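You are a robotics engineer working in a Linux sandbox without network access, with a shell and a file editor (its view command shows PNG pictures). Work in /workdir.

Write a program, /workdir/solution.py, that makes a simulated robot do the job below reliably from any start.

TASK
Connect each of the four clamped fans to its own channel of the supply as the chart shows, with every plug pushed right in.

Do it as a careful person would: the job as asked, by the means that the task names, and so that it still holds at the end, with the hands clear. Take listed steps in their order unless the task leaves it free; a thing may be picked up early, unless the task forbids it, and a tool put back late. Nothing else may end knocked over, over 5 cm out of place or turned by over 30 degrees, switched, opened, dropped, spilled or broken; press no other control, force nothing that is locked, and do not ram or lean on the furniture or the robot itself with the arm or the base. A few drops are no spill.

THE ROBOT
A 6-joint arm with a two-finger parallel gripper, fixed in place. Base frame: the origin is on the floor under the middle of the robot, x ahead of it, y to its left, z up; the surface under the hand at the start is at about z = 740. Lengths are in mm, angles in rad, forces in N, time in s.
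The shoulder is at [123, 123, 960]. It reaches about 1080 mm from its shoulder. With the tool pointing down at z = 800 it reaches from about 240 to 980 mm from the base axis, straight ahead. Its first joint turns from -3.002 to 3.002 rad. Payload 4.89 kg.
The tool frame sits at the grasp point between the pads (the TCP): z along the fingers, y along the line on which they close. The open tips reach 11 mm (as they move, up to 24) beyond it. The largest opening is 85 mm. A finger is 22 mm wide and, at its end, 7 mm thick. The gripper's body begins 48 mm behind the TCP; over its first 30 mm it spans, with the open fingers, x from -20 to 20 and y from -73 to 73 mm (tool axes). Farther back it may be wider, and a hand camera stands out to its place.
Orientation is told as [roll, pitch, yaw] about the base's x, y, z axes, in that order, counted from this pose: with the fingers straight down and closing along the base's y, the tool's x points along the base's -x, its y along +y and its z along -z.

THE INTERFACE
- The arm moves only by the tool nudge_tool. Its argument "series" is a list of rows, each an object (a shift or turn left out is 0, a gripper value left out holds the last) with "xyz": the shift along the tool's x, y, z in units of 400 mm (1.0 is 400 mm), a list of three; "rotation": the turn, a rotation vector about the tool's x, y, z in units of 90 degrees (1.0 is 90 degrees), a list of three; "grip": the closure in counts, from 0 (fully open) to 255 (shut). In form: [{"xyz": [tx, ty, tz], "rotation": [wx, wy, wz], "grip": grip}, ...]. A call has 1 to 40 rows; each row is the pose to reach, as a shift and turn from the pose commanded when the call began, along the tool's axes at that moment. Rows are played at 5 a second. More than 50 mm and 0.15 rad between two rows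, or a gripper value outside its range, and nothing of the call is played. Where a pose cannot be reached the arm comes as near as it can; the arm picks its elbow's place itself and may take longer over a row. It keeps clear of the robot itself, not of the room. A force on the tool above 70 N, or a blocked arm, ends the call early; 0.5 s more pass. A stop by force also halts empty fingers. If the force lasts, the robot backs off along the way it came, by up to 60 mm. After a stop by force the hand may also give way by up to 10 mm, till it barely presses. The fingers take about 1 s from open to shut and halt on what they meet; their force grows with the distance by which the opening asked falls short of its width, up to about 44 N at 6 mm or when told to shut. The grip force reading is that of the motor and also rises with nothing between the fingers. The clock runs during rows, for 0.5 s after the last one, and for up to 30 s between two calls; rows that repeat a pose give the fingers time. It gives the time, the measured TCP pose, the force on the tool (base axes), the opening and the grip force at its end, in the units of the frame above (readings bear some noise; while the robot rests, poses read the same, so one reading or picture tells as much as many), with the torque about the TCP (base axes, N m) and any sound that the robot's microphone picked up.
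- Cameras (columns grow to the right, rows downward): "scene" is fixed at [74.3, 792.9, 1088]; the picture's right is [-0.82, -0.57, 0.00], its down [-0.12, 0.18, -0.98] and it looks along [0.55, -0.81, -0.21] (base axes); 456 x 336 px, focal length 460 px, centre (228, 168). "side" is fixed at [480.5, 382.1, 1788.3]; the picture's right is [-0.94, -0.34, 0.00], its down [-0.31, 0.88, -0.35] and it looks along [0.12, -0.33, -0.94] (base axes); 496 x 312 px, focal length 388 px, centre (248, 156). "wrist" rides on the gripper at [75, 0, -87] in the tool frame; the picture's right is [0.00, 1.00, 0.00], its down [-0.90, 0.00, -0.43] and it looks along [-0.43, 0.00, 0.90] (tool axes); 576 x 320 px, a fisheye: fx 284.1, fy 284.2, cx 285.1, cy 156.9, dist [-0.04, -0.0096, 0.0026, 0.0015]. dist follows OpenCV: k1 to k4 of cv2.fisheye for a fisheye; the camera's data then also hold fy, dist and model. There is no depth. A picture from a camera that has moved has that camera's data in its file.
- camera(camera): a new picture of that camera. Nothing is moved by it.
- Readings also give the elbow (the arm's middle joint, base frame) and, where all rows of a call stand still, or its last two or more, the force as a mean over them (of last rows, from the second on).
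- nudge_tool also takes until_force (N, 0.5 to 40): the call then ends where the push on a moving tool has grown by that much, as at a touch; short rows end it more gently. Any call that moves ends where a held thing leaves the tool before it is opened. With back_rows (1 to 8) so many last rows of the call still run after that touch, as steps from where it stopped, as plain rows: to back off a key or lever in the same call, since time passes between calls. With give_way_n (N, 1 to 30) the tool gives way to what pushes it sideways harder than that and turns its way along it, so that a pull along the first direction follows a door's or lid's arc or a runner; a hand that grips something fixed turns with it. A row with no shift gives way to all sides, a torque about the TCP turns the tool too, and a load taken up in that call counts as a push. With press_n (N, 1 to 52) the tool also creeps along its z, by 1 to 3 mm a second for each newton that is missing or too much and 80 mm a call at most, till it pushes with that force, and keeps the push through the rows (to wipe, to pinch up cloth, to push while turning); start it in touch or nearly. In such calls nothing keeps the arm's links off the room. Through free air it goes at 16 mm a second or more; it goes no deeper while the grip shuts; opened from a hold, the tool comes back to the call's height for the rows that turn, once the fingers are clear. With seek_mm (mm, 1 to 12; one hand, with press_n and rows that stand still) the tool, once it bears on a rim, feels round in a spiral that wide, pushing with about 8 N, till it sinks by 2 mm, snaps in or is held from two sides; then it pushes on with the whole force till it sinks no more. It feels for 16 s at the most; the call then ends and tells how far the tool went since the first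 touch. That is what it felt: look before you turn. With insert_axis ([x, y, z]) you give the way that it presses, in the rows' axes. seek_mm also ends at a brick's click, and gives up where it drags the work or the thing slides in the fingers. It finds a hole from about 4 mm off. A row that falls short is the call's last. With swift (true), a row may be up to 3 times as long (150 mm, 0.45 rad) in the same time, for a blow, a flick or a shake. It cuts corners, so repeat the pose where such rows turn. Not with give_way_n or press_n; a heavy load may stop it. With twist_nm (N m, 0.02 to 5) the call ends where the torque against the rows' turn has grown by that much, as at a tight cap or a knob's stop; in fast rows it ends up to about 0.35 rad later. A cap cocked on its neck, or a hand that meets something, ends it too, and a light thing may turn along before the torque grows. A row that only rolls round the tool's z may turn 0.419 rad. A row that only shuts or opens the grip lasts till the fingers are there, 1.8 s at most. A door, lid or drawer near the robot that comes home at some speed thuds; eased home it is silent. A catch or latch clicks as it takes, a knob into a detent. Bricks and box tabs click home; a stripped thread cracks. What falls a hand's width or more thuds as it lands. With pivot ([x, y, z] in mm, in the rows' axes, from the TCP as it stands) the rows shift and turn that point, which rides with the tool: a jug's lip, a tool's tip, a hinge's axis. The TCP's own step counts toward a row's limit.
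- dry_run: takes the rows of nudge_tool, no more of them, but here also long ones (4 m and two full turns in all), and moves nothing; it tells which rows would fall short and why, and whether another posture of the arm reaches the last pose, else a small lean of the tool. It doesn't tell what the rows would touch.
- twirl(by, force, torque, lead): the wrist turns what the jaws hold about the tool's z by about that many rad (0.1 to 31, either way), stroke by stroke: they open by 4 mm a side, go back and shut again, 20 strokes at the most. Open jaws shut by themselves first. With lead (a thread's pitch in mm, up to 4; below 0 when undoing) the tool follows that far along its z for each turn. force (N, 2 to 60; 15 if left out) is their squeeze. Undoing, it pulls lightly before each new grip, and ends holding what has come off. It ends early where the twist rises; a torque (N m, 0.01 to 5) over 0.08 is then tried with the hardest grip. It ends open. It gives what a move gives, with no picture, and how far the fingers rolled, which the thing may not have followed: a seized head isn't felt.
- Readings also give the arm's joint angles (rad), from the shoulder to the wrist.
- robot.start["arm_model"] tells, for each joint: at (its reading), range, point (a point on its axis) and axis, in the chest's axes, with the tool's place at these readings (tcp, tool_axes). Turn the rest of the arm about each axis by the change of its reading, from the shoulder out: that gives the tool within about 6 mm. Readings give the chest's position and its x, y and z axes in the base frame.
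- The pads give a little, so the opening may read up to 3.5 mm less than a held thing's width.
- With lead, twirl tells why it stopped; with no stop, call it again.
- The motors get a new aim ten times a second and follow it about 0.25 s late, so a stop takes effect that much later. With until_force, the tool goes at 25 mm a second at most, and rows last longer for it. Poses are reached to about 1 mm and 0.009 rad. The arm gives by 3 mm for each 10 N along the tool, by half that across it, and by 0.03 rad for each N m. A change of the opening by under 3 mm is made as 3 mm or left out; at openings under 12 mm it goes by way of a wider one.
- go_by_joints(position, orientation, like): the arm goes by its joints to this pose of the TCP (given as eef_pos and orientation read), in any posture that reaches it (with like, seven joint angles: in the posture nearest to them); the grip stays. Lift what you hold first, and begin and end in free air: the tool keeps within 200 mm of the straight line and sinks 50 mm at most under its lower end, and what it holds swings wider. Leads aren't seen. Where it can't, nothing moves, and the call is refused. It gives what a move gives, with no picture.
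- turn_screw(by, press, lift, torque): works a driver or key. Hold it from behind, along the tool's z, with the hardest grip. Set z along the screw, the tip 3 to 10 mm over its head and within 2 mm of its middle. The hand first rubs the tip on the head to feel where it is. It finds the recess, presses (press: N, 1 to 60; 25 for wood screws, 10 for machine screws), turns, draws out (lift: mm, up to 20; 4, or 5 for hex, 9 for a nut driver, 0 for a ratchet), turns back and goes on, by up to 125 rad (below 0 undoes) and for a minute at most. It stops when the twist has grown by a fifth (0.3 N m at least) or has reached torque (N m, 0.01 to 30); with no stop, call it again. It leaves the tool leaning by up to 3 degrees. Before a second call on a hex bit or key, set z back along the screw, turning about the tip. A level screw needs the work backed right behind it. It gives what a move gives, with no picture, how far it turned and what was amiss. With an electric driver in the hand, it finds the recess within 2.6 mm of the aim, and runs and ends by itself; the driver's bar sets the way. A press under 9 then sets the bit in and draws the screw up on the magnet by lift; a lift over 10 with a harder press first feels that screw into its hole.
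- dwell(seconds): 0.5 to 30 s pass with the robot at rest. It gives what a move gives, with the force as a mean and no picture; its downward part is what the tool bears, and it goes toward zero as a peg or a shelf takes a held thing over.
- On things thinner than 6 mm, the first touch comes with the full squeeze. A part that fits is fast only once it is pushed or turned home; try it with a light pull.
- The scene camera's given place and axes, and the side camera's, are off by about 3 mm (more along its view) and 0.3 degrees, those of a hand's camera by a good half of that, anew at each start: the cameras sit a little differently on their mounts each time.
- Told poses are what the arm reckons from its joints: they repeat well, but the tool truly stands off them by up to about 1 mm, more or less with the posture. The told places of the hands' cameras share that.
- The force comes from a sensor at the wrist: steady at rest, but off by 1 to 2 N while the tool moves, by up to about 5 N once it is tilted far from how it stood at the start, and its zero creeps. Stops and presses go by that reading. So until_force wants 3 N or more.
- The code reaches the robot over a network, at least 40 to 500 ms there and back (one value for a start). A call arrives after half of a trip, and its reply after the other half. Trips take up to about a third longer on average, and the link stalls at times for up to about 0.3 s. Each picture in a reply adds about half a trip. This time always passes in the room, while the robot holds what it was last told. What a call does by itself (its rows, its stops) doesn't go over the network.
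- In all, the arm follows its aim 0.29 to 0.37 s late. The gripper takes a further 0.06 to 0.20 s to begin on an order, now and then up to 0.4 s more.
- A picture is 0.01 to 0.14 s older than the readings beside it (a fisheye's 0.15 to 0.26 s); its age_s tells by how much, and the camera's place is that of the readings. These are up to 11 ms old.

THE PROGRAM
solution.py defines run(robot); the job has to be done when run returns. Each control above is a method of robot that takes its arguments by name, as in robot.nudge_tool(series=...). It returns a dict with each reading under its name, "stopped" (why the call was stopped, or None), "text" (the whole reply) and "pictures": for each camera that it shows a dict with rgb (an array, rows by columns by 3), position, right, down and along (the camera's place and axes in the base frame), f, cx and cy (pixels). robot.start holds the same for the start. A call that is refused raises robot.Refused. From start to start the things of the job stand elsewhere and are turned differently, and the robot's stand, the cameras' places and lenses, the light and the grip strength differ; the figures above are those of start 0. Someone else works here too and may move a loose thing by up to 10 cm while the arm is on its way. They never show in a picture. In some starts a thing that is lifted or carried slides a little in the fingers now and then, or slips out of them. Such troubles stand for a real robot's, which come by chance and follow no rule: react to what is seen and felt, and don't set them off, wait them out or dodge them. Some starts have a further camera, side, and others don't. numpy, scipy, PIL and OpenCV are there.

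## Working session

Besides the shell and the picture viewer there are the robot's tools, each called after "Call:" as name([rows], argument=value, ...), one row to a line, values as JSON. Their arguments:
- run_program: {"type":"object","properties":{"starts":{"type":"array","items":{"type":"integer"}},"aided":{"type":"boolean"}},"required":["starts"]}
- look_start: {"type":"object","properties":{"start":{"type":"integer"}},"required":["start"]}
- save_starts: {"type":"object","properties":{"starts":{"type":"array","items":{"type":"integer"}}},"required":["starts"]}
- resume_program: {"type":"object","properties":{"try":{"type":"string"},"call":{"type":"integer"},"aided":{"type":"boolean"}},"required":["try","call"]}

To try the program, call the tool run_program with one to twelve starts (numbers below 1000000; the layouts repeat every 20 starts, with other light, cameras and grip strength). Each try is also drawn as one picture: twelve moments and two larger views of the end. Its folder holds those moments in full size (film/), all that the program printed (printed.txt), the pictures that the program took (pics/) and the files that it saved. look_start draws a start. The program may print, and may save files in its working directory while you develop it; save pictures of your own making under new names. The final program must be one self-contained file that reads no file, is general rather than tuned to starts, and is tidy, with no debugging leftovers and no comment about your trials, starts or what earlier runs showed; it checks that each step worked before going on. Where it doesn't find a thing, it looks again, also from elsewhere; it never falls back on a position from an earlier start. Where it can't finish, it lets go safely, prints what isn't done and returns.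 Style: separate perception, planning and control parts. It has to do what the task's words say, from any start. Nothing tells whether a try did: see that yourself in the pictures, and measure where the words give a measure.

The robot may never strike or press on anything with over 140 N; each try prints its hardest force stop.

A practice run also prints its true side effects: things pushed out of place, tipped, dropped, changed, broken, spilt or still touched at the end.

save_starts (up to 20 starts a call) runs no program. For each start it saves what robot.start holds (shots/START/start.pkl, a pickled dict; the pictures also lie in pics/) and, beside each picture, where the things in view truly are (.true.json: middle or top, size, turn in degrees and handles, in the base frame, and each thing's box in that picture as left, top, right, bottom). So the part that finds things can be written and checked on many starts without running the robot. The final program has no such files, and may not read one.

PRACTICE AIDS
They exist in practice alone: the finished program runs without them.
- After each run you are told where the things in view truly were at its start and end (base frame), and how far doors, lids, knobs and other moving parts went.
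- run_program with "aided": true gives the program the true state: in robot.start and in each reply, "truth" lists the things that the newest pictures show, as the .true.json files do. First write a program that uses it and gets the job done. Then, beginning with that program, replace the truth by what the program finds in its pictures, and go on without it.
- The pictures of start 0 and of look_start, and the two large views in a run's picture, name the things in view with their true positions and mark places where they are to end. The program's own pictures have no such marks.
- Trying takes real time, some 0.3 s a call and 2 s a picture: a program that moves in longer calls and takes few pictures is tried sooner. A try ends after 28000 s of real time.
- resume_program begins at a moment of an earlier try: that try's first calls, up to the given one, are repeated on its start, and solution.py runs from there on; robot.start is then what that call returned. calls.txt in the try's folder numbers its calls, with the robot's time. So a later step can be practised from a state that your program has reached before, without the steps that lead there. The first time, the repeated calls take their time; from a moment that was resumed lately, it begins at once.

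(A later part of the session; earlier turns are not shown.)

View /workdir/v/a.png

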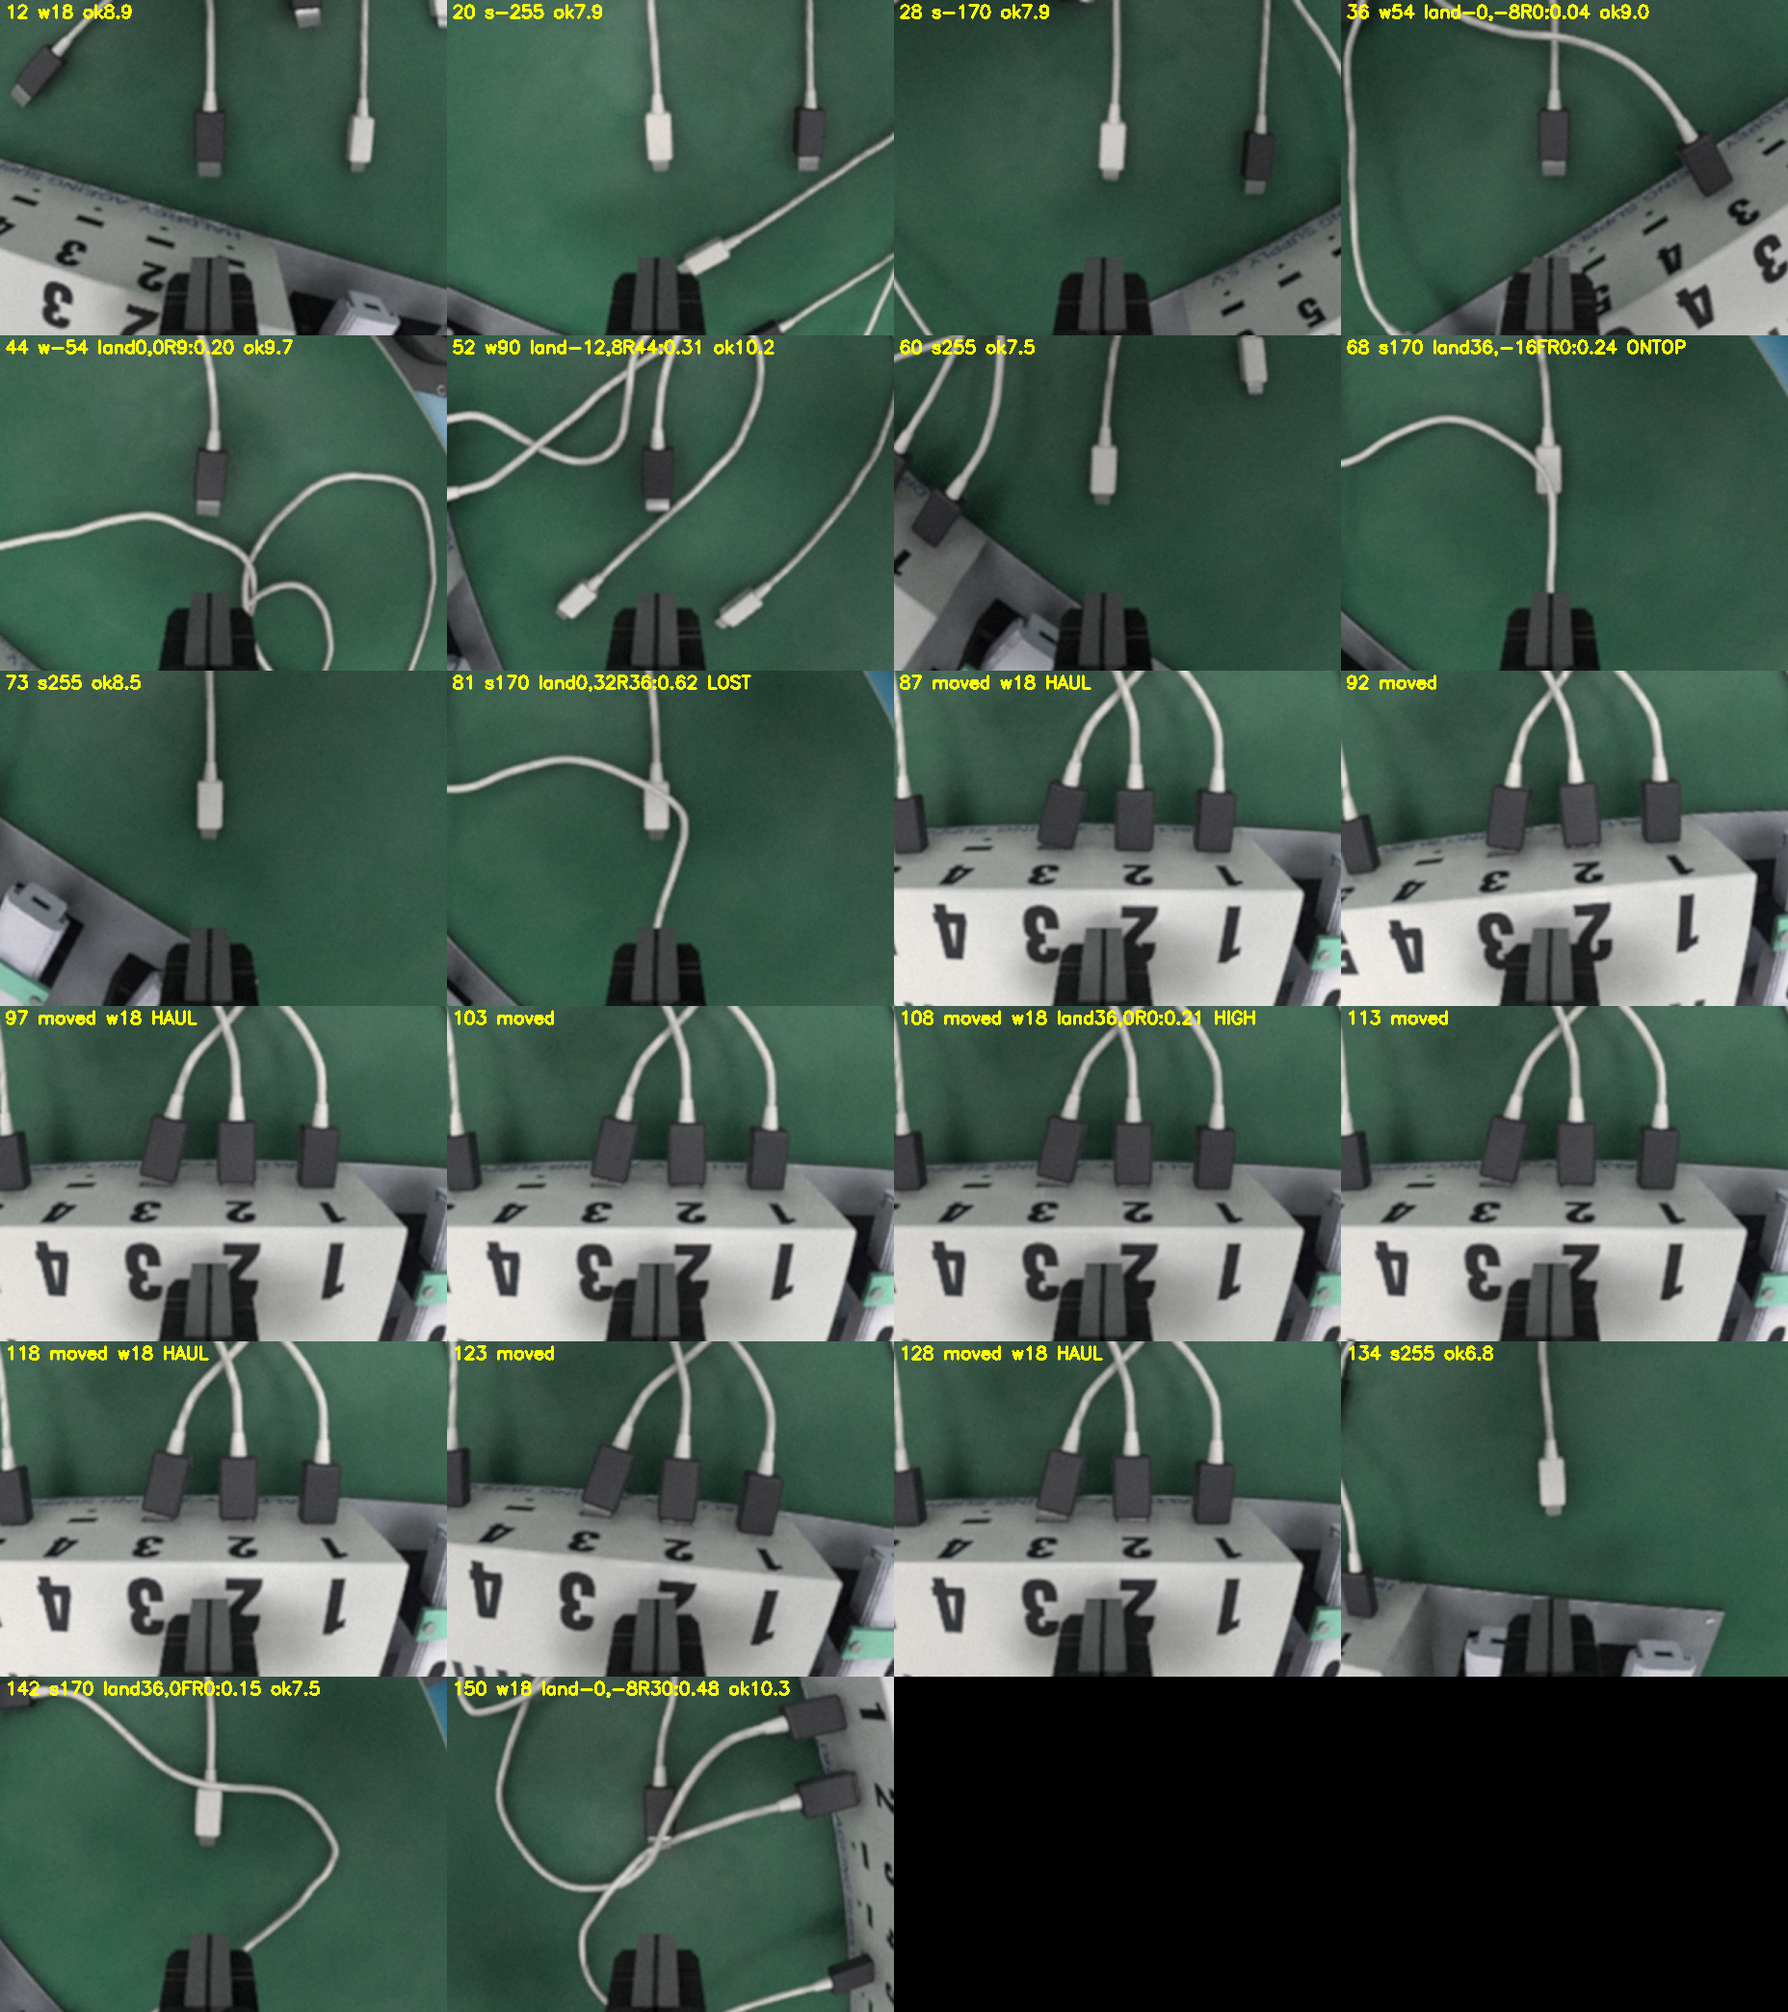

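```bash
cd /workdir && wc -l src/*.py && cat src/h_job.py
```

```text
  149 src/a_head.py
   67 src/b_view.py
  166 src/c_rig.py
  214 src/d_plugs.py
  196 src/e_plan.py
   79 src/g_arm.py
  445 src/h_job.py
 1316 total


# --------------------------------------------------------------------------------------
# Control: the job
# --------------------------------------------------------------------------------------

LOOKOUTS = ((720, 0, 1100), (650, 200, 1150), (650, -200, 1150), (850, 0, 1150), (520, 0, 1150))
# Places to look from, in the rig's frame: x, y, z of the tool, its yaw and its lean.
CHART_LOOK = (-40, 0, 260, 0.0, 0.9)
SOCKET_LOOKS = ((-50, 0, 150, 0.0, 0.6), (-50, 212, 130, 0.0, 0.6), (-10, 100, 160, -0.4, 0.3),
                (-10, -100, 160, 0.4, 0.3), (-50, -212, 130, 0.0, 0.6))
TABLE_LOOKS = ((-45, -170, 300, 0.0, -0.25), (-255, -170, 343, 0.0, -0.05),
               (-255, 170, 343, 0.0, -0.05), (-45, 170, 300, 0.0, -0.25))
OTHER_ANGLES = ((0, 0, 0), (-15, 40, 25), (10, -45, 15), (-30, -15, 40))

CARRY_HEIGHT, CLEAR_HEIGHT = 68.0, 104.0
TOUCH_FORCE, SNAG_FORCE, PUSH_FORCE = 4.0, 4.5, 26.0
# What is tried in turn when a tip meets the rim (to the left, up) and when it jams in the socket.
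AIM_OFFSETS = ((0, 0), (0, 0), (0, 1.6), (0, -1.6), (1.5, 0), (-1.5, 0))
LEAN_OFFSETS = (0.0, 0.08, -0.08)
MOST_ROUNDS = 28


class Unfinished(Exception):
    """The job can't go on."""


@dataclass(frozen=True)
class Hold:
    """How a plug sits in the fingers: its tip and the line it may be off along, in the tool's frame."""
    tip: np.ndarray
    sight: np.ndarray

    def shifted(self, by, direction):
        """The hold with the tip moved along the line of sight, by so much in a direction."""
        return replace(self, tip=self.tip + self.sight * by / (self.sight @ direction))


def as_loose(end):
    """A lead's end as a loose plug; one that has left its socket is expected right under it."""
    return end if isinstance(end, Plug) else Plug(end.kind, -25.0, end.y, 0.0)


class Job:
    """Keeps track of the leads' ends and plugs them in one by one."""

    def __init__(self, robot):
        self.arm = Arm(robot)
        self.rig = self.chart = self.scene = None
        self.leads, self.unseen = [], set()
        self.misses = collections.Counter()
        self.table_level, self.midline = FINGER_TIP, 0.0
        self.rolls = itertools.cycle((0.75, 0.75, -0.75, -0.75))

    def work(self):
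        self.read_rig()
        self.sort_leads()
        self.feel_table()
        pressed = False
        for _ in range(MOST_ROUNDS):
            if any(isinstance(end, Plug) for end in self.ends):
                self.connect_one()
                pressed = False
            elif not pressed:
                pressed = self.press_all_home()
            else:
                return
            self.survey()
        raise Unfinished("too many attempts")

    @property
    def ends(self):
        return list(itertools.chain(*self.leads))

    def open_fans(self):
        return [fan.name for fan in FANS if [(self.chart or {}).get(fan), fan] not in self.leads]

    # ---- moving in the rig's frame ----

    def go(self, pose, height, roll=0.0, **options):
        """Takes the fingers to a pose, with their tips at a height over the table."""
        axes = tool_axes(self.rig.yaw + pose.yaw, roll=roll)
        tips = self.rig.to_base(pose.point(up=height))
        return self.arm.move(tips - self.table_level * axes[:, 2], axes, **options)

    @property
    def place(self):
        """The fingertips' place in the rig's frame."""
        return self.rig.from_base(self.arm.position) - self.table_level * UP

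    def rise(self, height=CLEAR_HEIGHT):
        if self.place[2] < height - 3:
            self.arm.shift((height - self.place[2]) * UP, step=25)

    def carry(self, pose):
        """Lifts what is held over the cords and takes it to a pose; tells whether it came freely."""
        lift = CARRY_HEIGHT - self.place[2]
        return (lift < 30 or self.arm.shift(lift * UP, step=10, until_force=SNAG_FORCE)) \
            and self.slide(pose, CARRY_HEIGHT, step=10)

    def look_from(self, looks, offset):
        views = []
        for x, y, z, yaw, lean in looks:
            position = self.rig.to_base(np.add([x, y, z], offset))
            self.arm.move(position, tool_axes(self.rig.yaw + yaw, lean), gap=WIDE_OPEN)
            views.append(self.arm.look())
        return views

    # ---- finding out how things stand ----

    def read_rig(self):
        """Finds the supply, measures the sockets and reads the chart."""
        tag("rig")
        for lookout, offset in zip(LOOKOUTS, itertools.cycle(OTHER_ANGLES)):
            self.arm.move(lookout, tool_axes(0, 0.35), gap=WIDE_OPEN)
            self.rig = find_supply(self.arm.look())
            if self.rig is None:
                continue
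            chart_view, *socket_views = self.look_from((CHART_LOOK,) + SOCKET_LOOKS, offset)
            fit = fit_rig(socket_views, self.rig)
            if fit is not None:
                self.rig, self.arm.mount = fit
                chart_view.remount(self.arm.mount)
                self.chart = read_chart(chart_view, socket_views[0], self.rig)
                if self.chart is not None:
                    return
        raise Unfinished("the supply, the fans or the chart could not be made out")

    def sort_leads(self):
        """Finds the plugs and which two belong to each lead."""
        tag("survey")
        for offset in OTHER_ANGLES:
            self.scene = Scene(self.look_from(TABLE_LOOKS, offset), self.rig)
            self.leads = find_leads(self.scene) or []
            if self.leads:
                return
        raise Unfinished("the four leads could not be made out")

    def feel_table(self):
        """Touches a bare spot with shut fingers, to learn their height and their line in the picture."""
        tag("feel")
        x, y, _ = plan_free_spot(self.scene, -140 * X_AXIS)
        spot = Plug(SMALL, x, y, 0.0)
        self.go(spot, 40, gap=SHUT)
        self.go(spot, 8, step=5, until_force=TOUCH_FORCE)
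        midline = find_midline(self.arm.look(), self.arm.position, self.arm.axes)
        self.midline = float(np.clip(midline, -3, 3))
        if not self.go(spot, -5, step=1.5, until_force=TOUCH_FORCE) and abs(self.place[2]) < 2.5:
            self.table_level += self.place[2]
        log("table", self.table_level, "midline", self.midline)
        self.rise()

    def survey(self):
        """Looks over the table and brings the ends of the leads up to date."""
        tag("survey")
        for offset in OTHER_ANGLES:
            self.scene = Scene(self.look_from(TABLE_LOOKS, offset), self.rig)
            self.unseen = set()
            for side, kind in enumerate((WIDE, SMALL)):
                loose = [lead for lead in self.leads
                         if isinstance(lead[side], Plug) or not self.scene.holds_plug(lead[side])]
                if not loose:
                    continue
                known = [as_loose(lead[side]) for lead in loose]
                for lead, plug in zip(loose, match_plugs(known, find_all_plugs(self.scene, kind))):
                    if plug is not None:
                        lead[side] = plug
                    elif isinstance(lead[side], Plug):
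                        self.unseen.add(lead[side])
            log("leads", " | ".join(" ".join(f"[{e.y:.0f}]" if isinstance(e, Socket) else f"({e.x:.0f},{e.y:.0f},{np.degrees(e.yaw):.0f};{e.score:.2f})" for e in lead) for lead in self.leads), self.unseen)
            if not self.unseen:
                return
        if all(isinstance(end, Socket) or end in self.unseen for end in self.ends):
            raise Unfinished("a plug is nowhere to be seen")

    # ---- one plug ----

    def connect_one(self):
        """Takes the plug that should go next and plugs it in, or else brings it to a better place."""
        handicaps = {plug: (0.5 * plan_approach(self.scene, plug, self.ends).cost
                            + 0.15 * self.misses[index, side])
                     for index, lead in enumerate(self.leads) for side, plug in enumerate(lead)
                     if isinstance(plug, Plug) and plug not in self.unseen}
        index, side, socket = plan_next(self.leads, self.chart, handicaps)
        lead, misses = self.leads[index], self.misses[index, side]
        self.misses[index, side] += 1
        plug, other = self.look_closely(lead[side]), lead[1 - side]
        if plug is None:
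            note("moved")
            if misses % 2 == 0:
                return
            plug = lead[side]
        log("take", plug, "to", socket.name, "turn", round(grasp_pose(plug).yaw - plug.yaw, 2), "bump", round(bump_risk(grasp_pose(plug), self.ends), 2))
        note(f"{plug.kind.name[0]}{socket.y:.0f}")
        if bump_risk(grasp_pose(plug), self.ends) > 0.6 and misses % 3 != 2 or misses % 4 == 3:
            lead[side] = self.haul(plug, other)
        elif (grip_height := self.take(plug, high=misses % 2 == 1)) is not None:
            if not self.holds(plug.kind):
                note(f"TURN{self.arm.gap:.1f}")
                lead[side] = self.put_aside(plug.kind, other, next(self.rolls))
            elif self.insert(socket, grip_height):
                lead[side] = socket
            else:
                lead[side] = self.put_aside(plug.kind, other)
        self.rise()

    def look_closely(self, plug):
        tag("hover")
        self.go(plug.moved(25), CLEAR_HEIGHT, gap=SHUT)
        view = self.arm.look()
        self.scene = Scene(self.scene.views + [view], self.rig)
        return find_plug_again(Scene([view], self.rig), plug)

    def holds(self, kind):
        return -1.5 < self.arm.gap - kind.width < 1.3

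    def lower(self, pose, height):
        """Brings the fingers straight down, gently; tells whether they got about that low."""
        far = self.place[2] > height + 15
        if (not far or self.go(pose, height + 8, step=5, until_force=TOUCH_FORCE)) \
                and self.go(pose, height, step=2, until_force=TOUCH_FORCE):
            return True
        log("stopped at", self.place)
        self.arm.shift(1.0 * UP)
        return self.place[2] < height + 4.5

    def slide(self, pose, height, step=4):
        """Moves the fingers along gently; tells whether nothing held them back."""
        return self.go(pose, height, step=step, until_force=SNAG_FORCE)

    def take(self, plug, high):
        """Grips a plug by its sides; gives the fingertips' height as they shut, or None if it fails.

        high: the fingers open higher over the plug, and grip above cords that lie beside it.
        """
        kind, pose = plug.kind, grasp_pose(plug)
        opening = kind.width + 2 * SIDE_ROOM + 16 * abs(pose.yaw - plug.yaw)
        over, height = (kind.height + 9, 4.0) if high else (kind.height + 2, 1.0)
        approach = plan_approach(self.scene, plug, self.ends)
        landing, entry = approach.landing, approach.entry  #DEV
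        if landing != pose or approach.retreat: note(f"land{(landing.point() - pose.point()) @ heading(pose.yaw):.0f},{(landing.point() - pose.point()) @ heading(pose.yaw + np.pi / 2):.0f}{'F' * (entry != pose)}R{approach.retreat:.0f}:{approach.cost:.2f}")  #DEV
        self.go(approach.landing, CLEAR_HEIGHT - 10)
        self.lower(approach.landing, over)
        if self.place[2] > over + 1.5:
            self.arm.shift(3 * UP)
        if self.place[2] > 30:
            note("HIGH")
            return None
        if approach.landing != approach.entry and not self.slide(approach.entry, self.place[2]):
            note("BLOCKED")
            return None
        if approach.entry == pose:
            self.arm.set_gap(opening)
            self.lower(pose, height)
        else:
            self.lower(approach.entry, height)
            self.arm.set_gap(opening)
            self.slide(pose, self.place[2])
        if self.place[2] > kind.height - 3.5 or np.linalg.norm((self.place - pose.point())[:2]) > 5:
            note("ONTOP")
            return None
        self.arm.set_gap(SHUT)
        on_its_side = abs(self.arm.gap - kind.height) < 1.3
        on_an_edge = high and abs(self.arm.gap - np.hypot(kind.width, kind.height)) < 1.5
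        if not (self.holds(kind) or on_its_side or on_an_edge):
            note(f"GAP{self.arm.gap:.1f}")
            self.arm.set_gap(opening)
            return None
        grip_height = self.place[2]
        if approach.retreat:
            self.slide(pose.moved(-approach.retreat), grip_height + 1.5, step=2)
        return grip_height

    def see_hold(self, kind, guess):
        """How the held plug sits, with its tip on the level of a guess; the guess if it isn't clear."""
        view, position, axes = self.arm.look(), self.arm.position, self.arm.axes
        top = kind.tip_height / 2 * UP
        found = find_tip(view, position + axes @ guess + top, -axes[:, 0], kind)
        if found is None:
            return Hold(guess, X_AXIS)
        return Hold(axes.T @ (found - top - position), axes.T @ (found - view.origin) * [1, 0, 1])

    def bring_tip(self, hold, target, **options):
        """Moves the tool so that the held plug's tip comes to a point of the rig's frame."""
        return self.arm.move(self.rig.to_base(target) - self.arm.axes @ hold.tip, **options)

    def tip_depth(self, hold):
        return self.rig.from_base(self.arm.position + self.arm.axes @ hold.tip)[0]

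    def insert(self, socket, grip_height):
        """Carries the plug just gripped to a socket and pushes it home; tells whether it went in."""
        kind = socket.kind
        tag("held")
        reach = GRASP_BACK + kind.length / 2 + kind.tip_length
        level = self.table_level + grip_height - kind.height / 2
        hold = self.see_hold(kind, np.array([-reach, self.midline, level]))
        log("tip", hold.tip, "height", grip_height)
        misses = jams = 0
        while misses < len(AIM_OFFSETS) and jams < len(LEAN_OFFSETS):
            if not self.carry(Plug(kind, -108.0, socket.y, 0.0)) or not self.holds(kind):
                note("LOST")
                return False
            tag("stage")
            seen = self.see_hold(kind, hold.tip)
            hold = seen.shifted(hold.tip[0] - seen.tip[0], X_AXIS)
            log("tip", hold.tip)
            pitch = 0.0
            if misses:
                hold, pitch = self.feel_hold(socket, hold)
            if not (-14 < hold.tip[2] - FINGER_TIP < 7 and -0.3 < pitch < 0.13):
                note("ASKEW")
                return False
            if misses:
                lean = max(LEAN_OFFSETS[jams] - pitch, -0.09)
                self.arm.move(self.arm.aim, tool_axes(self.rig.yaw, lean))
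            depth = self.push_in(socket, hold, np.array([0.0, *AIM_OFFSETS[misses]]))
            if not self.holds(kind):
                note("LOST")
                return False
            if self.arm.heard("snap") or misses and depth > kind.tip_length - 2:
                note(f"ok{depth:.1f}" + ("" if self.arm.heard("snap") else "NOSNAP"))
                self.let_go_seated(kind)
                return True
            note(f"MISS{depth:.1f}")
            if misses and depth > 2:
                jams += 1
            else:
                misses += 1
            self.arm.shift(-18 * heading(self.rig.yaw), step=5)
        return False

    def feel_hold(self, socket, hold):
        """Touches a socket's rim to learn where the tip really is; gives the plug's pitch, too."""
        rim = socket.spot + 4 * Y_AXIS
        self.bring_tip(hold, rim - 12 * X_AXIS, step=15, settle=2)
        if not self.bring_tip(hold, rim + 9 * X_AXIS, step=1, until_force=TOUCH_FORCE):
            note(f"f{self.tip_depth(hold):.1f}")
            hold = hold.shifted(-self.tip_depth(hold), self.arm.axes.T @ heading(self.rig.yaw))
        self.arm.shift(-15 * heading(self.rig.yaw), step=5)
        tag("felt")
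        tip, forward = self.arm.position + self.arm.axes @ hold.tip, -self.arm.axes[:, 0]
        pitch = find_pitch(self.arm.look(), tip, forward) if socket.kind is WIDE else 0.0
        log("tip", hold.tip, "pitch", np.degrees(pitch))
        note(f"p{np.degrees(pitch):.0f}")
        return hold, pitch

    def push_in(self, socket, hold, offset):
        """Lines the tip up with a socket and pushes; gives how deep it went."""
        tag("pre")
        target = socket.spot + offset + 0.3 * UP
        self.bring_tip(hold, target - 15 * X_AXIS, step=15, settle=2)
        if self.holds(socket.kind):
            opening = find_opening(self.arm.look(), self.rig, socket.spot, socket.kind.opening, (3, 4))
            if opening is not None:
                target[1] = self.rig.from_base(opening)[1] + offset[1]
            self.bring_tip(hold, target - 5 * X_AXIS, step=4, until_force=TOUCH_FORCE)
            log("aim", None if opening is None else self.rig.from_base(opening) - socket.spot, "err", self.rig.from_base(self.arm.position + self.arm.axes @ hold.tip) - target)
            beyond = target + (socket.kind.tip_length + 10) * X_AXIS
            self.bring_tip(hold, beyond, step=1, until_force=PUSH_FORCE)
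        return self.tip_depth(hold)

    def let_go_seated(self, kind):
        self.arm.move(self.arm.position - 0.3 * heading(self.rig.yaw))
        self.arm.set_gap(kind.width + 10)

    def put_aside(self, kind, other, roll=0.0):
        """Lays what the fingers hold on a clear spot; gives the plug as it is then expected to lie.

        With a roll, a plug that was gripped on its side or edge is tipped so that it falls flat.
        """
        x, y, _ = self.place
        spot = Plug(kind, float(x), float(y), 0.0)
        if self.arm.gap > 1.5:
            x, y, _ = plan_free_spot(self.scene, self.place, other)
            spot = Plug(kind, float(x), float(y), 0.0)
            if not (self.carry(spot) and roll):
                self.lower(spot, 2.0)
            elif self.lower(spot, 17.0):
                self.go(spot, 17.0, roll, step=3)
        self.arm.set_gap(kind.width + 2 * SIDE_ROOM)
        return spot

    def haul(self, plug, other):
        """Draws a plug that the hand can't get at to a clear spot by its cord."""
        note("HAUL")
        pose, hand = plan_pinch(self.scene, plug, self.ends)
        self.go(hand, CLEAR_HEIGHT - 10, gap=18)
        if not self.lower(hand, 0.3):
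            return plug
        self.arm.set_gap(SHUT)
        tag("pinch"); self.arm.look()  #DEV
        log("pinched", self.arm.gap)
        if self.arm.gap < 3 * CORD_RADIUS:
            x, y, _ = plan_free_spot(self.scene, plug.point() - 90 * X_AXIS, other)
            spot = replace(plug, x=float(x), y=float(y), yaw=0.0)
            end = spot.moved(-plug.distance(pose), turn=float(wrap(hand.yaw - pose.yaw)))
            if self.slide(replace(hand, x=hand.x - 45), 8) and self.carry(end):
                self.lower(end, 2.0)
                plug = spot
        self.arm.set_gap(18)
        return plug

    # ---- the last check ----

    def press_all_home(self):
        """Pushes each seated plug once more, in case it has eased out; tells whether all were there."""
        all_there = True
        for socket in sorted(self.ends, key=lambda end: -end.y):
            kind = socket.kind
            pose = Plug(kind, -kind.length / 2 - GRASP_BACK - 1, socket.y - self.midline, 0.0)
            self.go(pose, CLEAR_HEIGHT - 15, gap=kind.width + (12 if kind is WIDE else 24))
            if self.lower(pose, kind.socket_z - kind.height / 2):
                self.arm.set_gap(SHUT)
            if self.holds(kind):
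                self.arm.shift(13 * heading(self.rig.yaw), step=1.5, until_force=PUSH_FORCE)
                log("pressed", socket.name, self.place)
                if self.arm.heard("snap"): note("RESNAP")
                self.let_go_seated(kind)
            else:
                note(f"EMPTY{self.arm.gap:.1f}")
                if self.arm.gap < kind.height:
                    lead = next(lead for lead in self.leads if socket in lead)
                    lead[lead.index(socket)] = as_loose(socket)
                    all_there = False
                self.arm.set_gap(kind.width + 12)
            self.rise(CLEAR_HEIGHT - 15)
        self.rise()
        return all_there

    def stand_clear(self):
        """Puts down whatever is held and lifts the hand away."""
        if self.scene is not None and self.place[2] < CLEAR_HEIGHT:
            if self.arm.grip == GRIP_COUNTS[0]:
                self.put_aside(WIDE, None)
            self.rise(2 * CLEAR_HEIGHT)


def run(robot):
    job = Job(robot)
    try:
        job.work()
        print("All four fans are connected as the chart shows.")
    except (Unfinished, robot.Refused) as trouble:
        job.stand_clear()
        print(f"Not done: {trouble}. Not connected: {', '.join(job.open_fans()) or 'none'}.")
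```

```bash
cd /workdir && cat src/g_arm.py && cat src/e_plan.py
```

```text
# --------------------------------------------------------------------------------------
# Control: the arm
# --------------------------------------------------------------------------------------

SHUT, WIDE_OPEN = 0.0, 85.0
GRIP_GAPS = (0.0, 11.2, 18.3, 25.1, 35.3, 52.4, 85.0)
GRIP_COUNTS = (255, 220, 200, 180, 150, 100, 0)


class Arm:
    """Moves the tool along straight lines and keeps track of the commanded pose."""

    def __init__(self, robot):
        self.robot = robot
        self.reading = robot.start
        self.aim, self.aim_axes = self.position, self.axes
        self.grip = 0
        self.mount = np.zeros(6)

    @property
    def position(self):
        return np.array(self.reading["eef_pos"], float)

    @property
    def axes(self):
        turn = Rotation.from_euler("xyz", self.reading["orientation"])
        return turn.as_matrix() @ tool_axes()

    @property
    def gap(self):
        return float(self.reading["finger_gap"])

    @property
    def force(self):
        return np.array(self.reading["force"], float)

    def heard(self, sound):
        return sound in str(self.reading.get("heard", ""))

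    def look(self):
        return View(self.robot.camera(camera="wrist")["pictures"]["wrist"], self.mount)

    def move(self, position, axes=None, gap=None, step=45.0, settle=1, **stops):
        """Goes straight to a pose; returns whether it got there without being stopped."""
        position = np.array(position, float)
        axes = self.aim_axes if axes is None else axes
        if gap is not None:
            self.grip = int(round(np.interp(gap, GRIP_GAPS, GRIP_COUNTS)))
        shift = self.aim_axes.T @ (position - self.aim)
        turn = Rotation.from_matrix(self.aim_axes.T @ axes).as_rotvec()
        count = int(max(1, np.ceil(np.linalg.norm(shift) / step), np.ceil(np.linalg.norm(turn) / 0.13)))
        count = min(count, 40 - settle)
        rows = [{"xyz": (shift * k / count / 400).tolist(),
                 "rotation": (turn * k / count / (np.pi / 2)).tolist(),
                 "grip": self.grip} for k in range(1, count + 1)]
        self.reading = self.robot.nudge_tool(series=rows + rows[-1:] * settle, **stops)
        stopped = bool(self.reading["stopped"])
        if stopped:
            line = (position - self.aim) / (np.linalg.norm(position - self.aim) + 1e-9)
            position = self.aim + line * (line @ (self.position - self.aim))
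        self.aim, self.aim_axes = position, axes
        if stopped or np.linalg.norm(self.force) < 4:
            self._catch_up(0.0 if stopped else np.interp(np.linalg.norm(shift), [4, 8, 30], [0, 0.5, 1]))
        return not stopped

    def _catch_up(self, share):
        """Moves the reckoned pose toward the measured one, so that the next move makes up the error."""
        error = self.position - self.aim
        self.aim = self.aim + error * (1.0 if np.linalg.norm(error) > 2.5 else share)
        if Rotation.from_matrix(self.axes.T @ self.aim_axes).magnitude() > 0.025:
            self.aim_axes = self.axes

    def shift(self, by, **options):
        return self.move(self.aim + by, **options)

    def set_gap(self, gap):
        self.move(self.aim, gap=gap, settle=2)



# --------------------------------------------------------------------------------------
# Planning: which plug goes next, and how the fingers get to it
#
# A lead is a pair of ends, wide and small; an end is a loose Plug or the Socket it sits in.
# A pose of the hand over the table is given as a Plug, too: the place and way of the fingers.
# --------------------------------------------------------------------------------------

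GRASP_BACK, SIDE_ROOM = 2.5, 6.5
RIG_FRONT = np.array([[0.0, y, z] for y in np.arange(-280.0, 281, 5)
                      for z in (50.0, 85.0 if abs(y) < 120 else 70.0)]
                     + [[PLATE_FRONT, y, 3.0] for y in np.arange(-310.0, 311, 5)])


def clearance(points, pose):
    """Each point's level distance from the hand and its camera, with the fingers on the table."""
    (ahead, aside), height = pose.offsets(points), points[:, 2]
    beyond = np.array([abs(ahead) - np.interp(height, [40, 45, 70], [11, 13, 15]),
                       aside - np.interp(height, [10, 38, 44, 85], [22, 27, 48, 65])])
    hand = np.linalg.norm(np.maximum(beyond, 0), axis=0) + np.minimum(beyond.max(axis=0), 0)
    return np.where(height > 65, np.minimum(hand, np.hypot(ahead + 85, aside) - 40), hand)


def risk(distance, spread):
    return 0.5 - 0.5 * np.tanh(distance / spread)


def bump_risk(pose, ends):
    """The risk that the hand meets the rig or a plug that sits in it."""
    bodies = [end.spot + [-back, side, 5] for end in ends if isinstance(end, Socket)
              for back in (5, 15, end.kind.length + 3) for side in (-8, 8)]
    return float(risk(clearance(np.vstack([RIG_FRONT, *bodies]), pose).min() - 2, 3))


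@functools.cache
def grasp_pose(plug):
    """Where the fingers take a plug. Near the rig they come askew and turn it as they shut."""
    poses = [plug.moved(-GRASP_BACK, turn=turn) for turn in np.linspace(-0.45, 0.45, 7)]
    return min(poses, key=lambda pose: bump_risk(pose, ()) + (pose.yaw - plug.yaw) ** 2)


def swung(plug, socket):
    """A loose plug as its stiff cord will turn it, once the other end sits in the socket."""
    span = plug.y - socket.y
    return replace(plug, yaw=float(np.sign(span) * min(abs(span) - 130, 250) / 200))


@functools.cache
def cord_course(lead):
    """Points on the cord of a lead with a seated end, and their distances along it from a socket."""
    first, last = (end.tail for end in lead)
    out, back = (X_AXIS if isinstance(end, Socket) else heading(end.yaw) for end in lead)
    t = np.linspace(0, 1, 60)[:, None]
    for reach in np.arange(20, 300, 8):
        points = ((1 - t) ** 3 * first + 3 * (1 - t) ** 2 * t * (first - reach * out)
                  + 3 * (1 - t) * t ** 2 * (last - reach * back) + t ** 3 * last)
        run = np.append(0, np.cumsum(np.linalg.norm(np.diff(points, axis=0), axis=1)))
        if run[-1] > CORD_LENGTH - 10:
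            break
    runs = run, run[-1] - run
    points[:, 2] = np.max([end.tail[2] * np.cos(np.minimum(far / 150, 1) * np.pi / 2)
                           for end, far in zip(lead, runs)], axis=0)
    return points, np.min([far for end, far in zip(lead, runs) if isinstance(end, Socket)], axis=0)


@functools.cache
def hindrance(plug, lead):
    """How much a lead's seated plugs and their arching cord are in the way of taking a plug."""
    if not any(isinstance(end, Socket) for end in lead):
        return 0.0
    points, far = cord_course(lead)
    pose = grasp_pose(plug)
    cords = risk(clearance(points, pose), 3.5 + 0.07 * far) * (far < (200 if plug in lead else 280))
    return 0.5 * float(cords.max()) + 1.5 * bump_risk(pose, lead)


def carry_cost(plug, other, socket):
    """Long ways tangle the leads; so do such as drag the other end or put a loop in the cord."""
    dragged = max(0.0, abs(socket.y - other.y) - 280) / 100 if isinstance(other, Plug) else 0.0
    looped = (plug.y - other.y) * (socket.y - other.y) < 0
    return ((socket.y - plug.y) / 250) ** 2 + dragged + 0.25 * looped


def plan_next(leads, chart, handicaps):
    """The first step of the order of work that keeps cords best off the plugs still to be taken.

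    handicaps gives the plugs that may be taken now, each with an extra cost for doing so.
    A step is (the lead's index, the end's index, the socket).
    """
    links = [(channel, fan) for fan, channel in chart.items()]

    def steps(state):
        used = set(itertools.chain(*state))
        unused = [link for link in links if used.isdisjoint(link)]
        for (index, lead), side in itertools.product(enumerate(state), (0, 1)):
            plug, other = lead[side], lead[1 - side]
            if isinstance(plug, Socket):
                continue
            askew = grasp_pose(plug).yaw - plug.yaw
            taking = sum(hindrance(plug, each) for each in state) + 3 * askew ** 2
            for link in [link for link in links if other in link] or unused:
                socket = link[side]
                ends = socket, swung(other, socket) if isinstance(other, Plug) else other
                after = state[:index] + (ends[::-1] if side else ends,) + state[index + 1:]
                yield taking + carry_cost(plug, other, socket) + rest(after), plug, (index, side, socket)

    @functools.cache
    def rest(state):
        return min((cost for cost, _, _ in steps(state)), default=0.0)

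    options = [(cost + handicaps[plug], step)
               for cost, plug, step in steps(tuple(map(tuple, leads))) if plug in handicaps]
    log("plan", [(round(c, 2), s[0], s[1], s[2].y) for c, s in sorted(options, key=lambda o: o[0])[:4]])
    return min(options, key=lambda option: option[0])[1]


@dataclass(frozen=True)
class Approach:
    """How the fingers get round a plug without a cord between them.

    They come down shut at the landing and slide to the entry just above the plugs, pushing raised
    cords aside. There they open: over the plug, or on the table ahead of it if cords lie beside it.
    A cord across the plug is pushed forward, and the plug drawn back from under it by the retreat.
    """
    cost: float
    landing: Plug
    entry: Plug
    retreat: float


def crossing_cord(cells, span):
    """Where a cord crosses a plug's axis and its slant (ahead per left), or None."""
    cords = span[np.argwhere(cells)]
    near = cords[(abs(cords[:, 0] - 8) < 42) & (abs(abs(cords[:, 1]) - 17) < 8)]
    sides = near[near[:, 1] > 0], near[near[:, 1] < 0]
    if min(map(len, sides)) < 8:
        return None
    left, right = (np.median(side, axis=0) for side in sides)
    slant = (left[0] - right[0]) / (left[1] - right[1])
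    return left[0] - slant * left[1], slant


def plan_approach(scene, plug, ends):
    """The way to a plug that is least likely to catch a cord."""
    kind, pose, span = plug.kind, grasp_pose(plug), np.arange(-84.0, 85, 1.5)
    points = pose.surroundings(span, span)
    low, raised = (cells & (points[..., 0] < PLATE_FRONT - 16) for cells in scene.clutter(points, plug))
    crossing, slant = crossing_cord(low | raised, span) or (-np.inf, 0.0)
    covered = crossing > -FINGER_WIDTH / 2 - 3

    def share(cells, ahead, left, half_width, margin):
        rows, columns = abs(span - ahead) < FINGER_WIDTH / 2 + margin, abs(span - left) < half_width + margin
        return min(1.0, cells[np.ix_(rows, columns)].sum() / 20)

    def landing_cost(spot):
        ahead, left = spot
        cords = share(raised, *spot, FINGER_DEPTH, 2) + 0.3 * share(raised, *spot, FINGER_DEPTH, 8)
        wrong_side = (ahead > crossing + slant * left - 10) == covered
        way = np.hypot(ahead - entry, left) / 200
        return cords + wrong_side + way + 2 * bump_risk(pose.moved(*spot), ends)

    front = GRASP_BACK + kind.length / 2 + kind.tip_length + FINGER_WIDTH / 2 + 3
    entries = {0.0: 0.4 * share(low, 0, 0, kind.width / 2 + SIDE_ROOM + FINGER_DEPTH, 0),
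               front: (0.15 + covered + 0.6 * share(low, front, 0, FINGER_DEPTH, 1)
                       + 2 * bump_risk(pose.moved(front), ends))}
    entry = min(entries, key=entries.get)
    landing = min(itertools.product(entry + np.arange(-48, 37, 12), np.arange(-48, 49, 8)), key=landing_cost)
    return Approach(entries[entry] + landing_cost(landing) + 0.2 * covered, pose.moved(*landing),
                    pose.moved(entry), max(0.0, front + 2 - crossing) if covered else 0.0)


def plan_pinch(scene, plug, ends):
    """Where the fingers have room to take a plug's cord: the cord's pose there and the hand's."""
    options = []
    for length, places, ways, _ in itertools.islice(follow_cord(scene, plug, 130), 5, None, 3):
        pose = Plug(plug.kind, *map(float, places[0]), float(wrap(ways[0] + np.pi)))
        hand = pose if abs(pose.yaw) < np.pi / 2 else replace(pose, yaw=float(wrap(pose.yaw + np.pi)))
        points = pose.surroundings(np.arange(-13.0, 14, 1.5), np.arange(-18.0, 19, 1.5))
        low, raised = (min(1, cells.sum() / 20) for cells in scene.clutter(points, besides=pose.moved(45)))
        options.append((2 * bump_risk(hand, ends) + raised + 0.5 * low + length / 300, pose, hand))
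    log("pinch", [round(o[0], 2) for o in options])
    return min(options, key=lambda option: option[0])[1:]


def plan_free_spot(scene, near, other=None):
    """A clear place on the table close to a point, within the cord's reach of the other end."""
    xs, ys = np.arange(-280.0, -50, 2), np.arange(-400.0, 401, 2)
    points = lattice(np.zeros(3), X_AXIS, xs, Y_AXIS, ys)
    low, raised = scene.clutter(points)
    room = ndimage.distance_transform_edt(~(low | raised), sampling=2)
    cost = np.maximum(0, 45 - room) + np.linalg.norm((points - near)[..., :2], axis=2) / 15
    cost += 100 * ((points[..., 0] < -225) | (points[..., 0] > -90))
    if other is not None:
        cost += np.maximum(0, np.linalg.norm(points - other.tail, axis=2) - 0.7 * CORD_LENGTH)
    return points[np.unravel_index(np.argmin(cost), cost.shape)]
```

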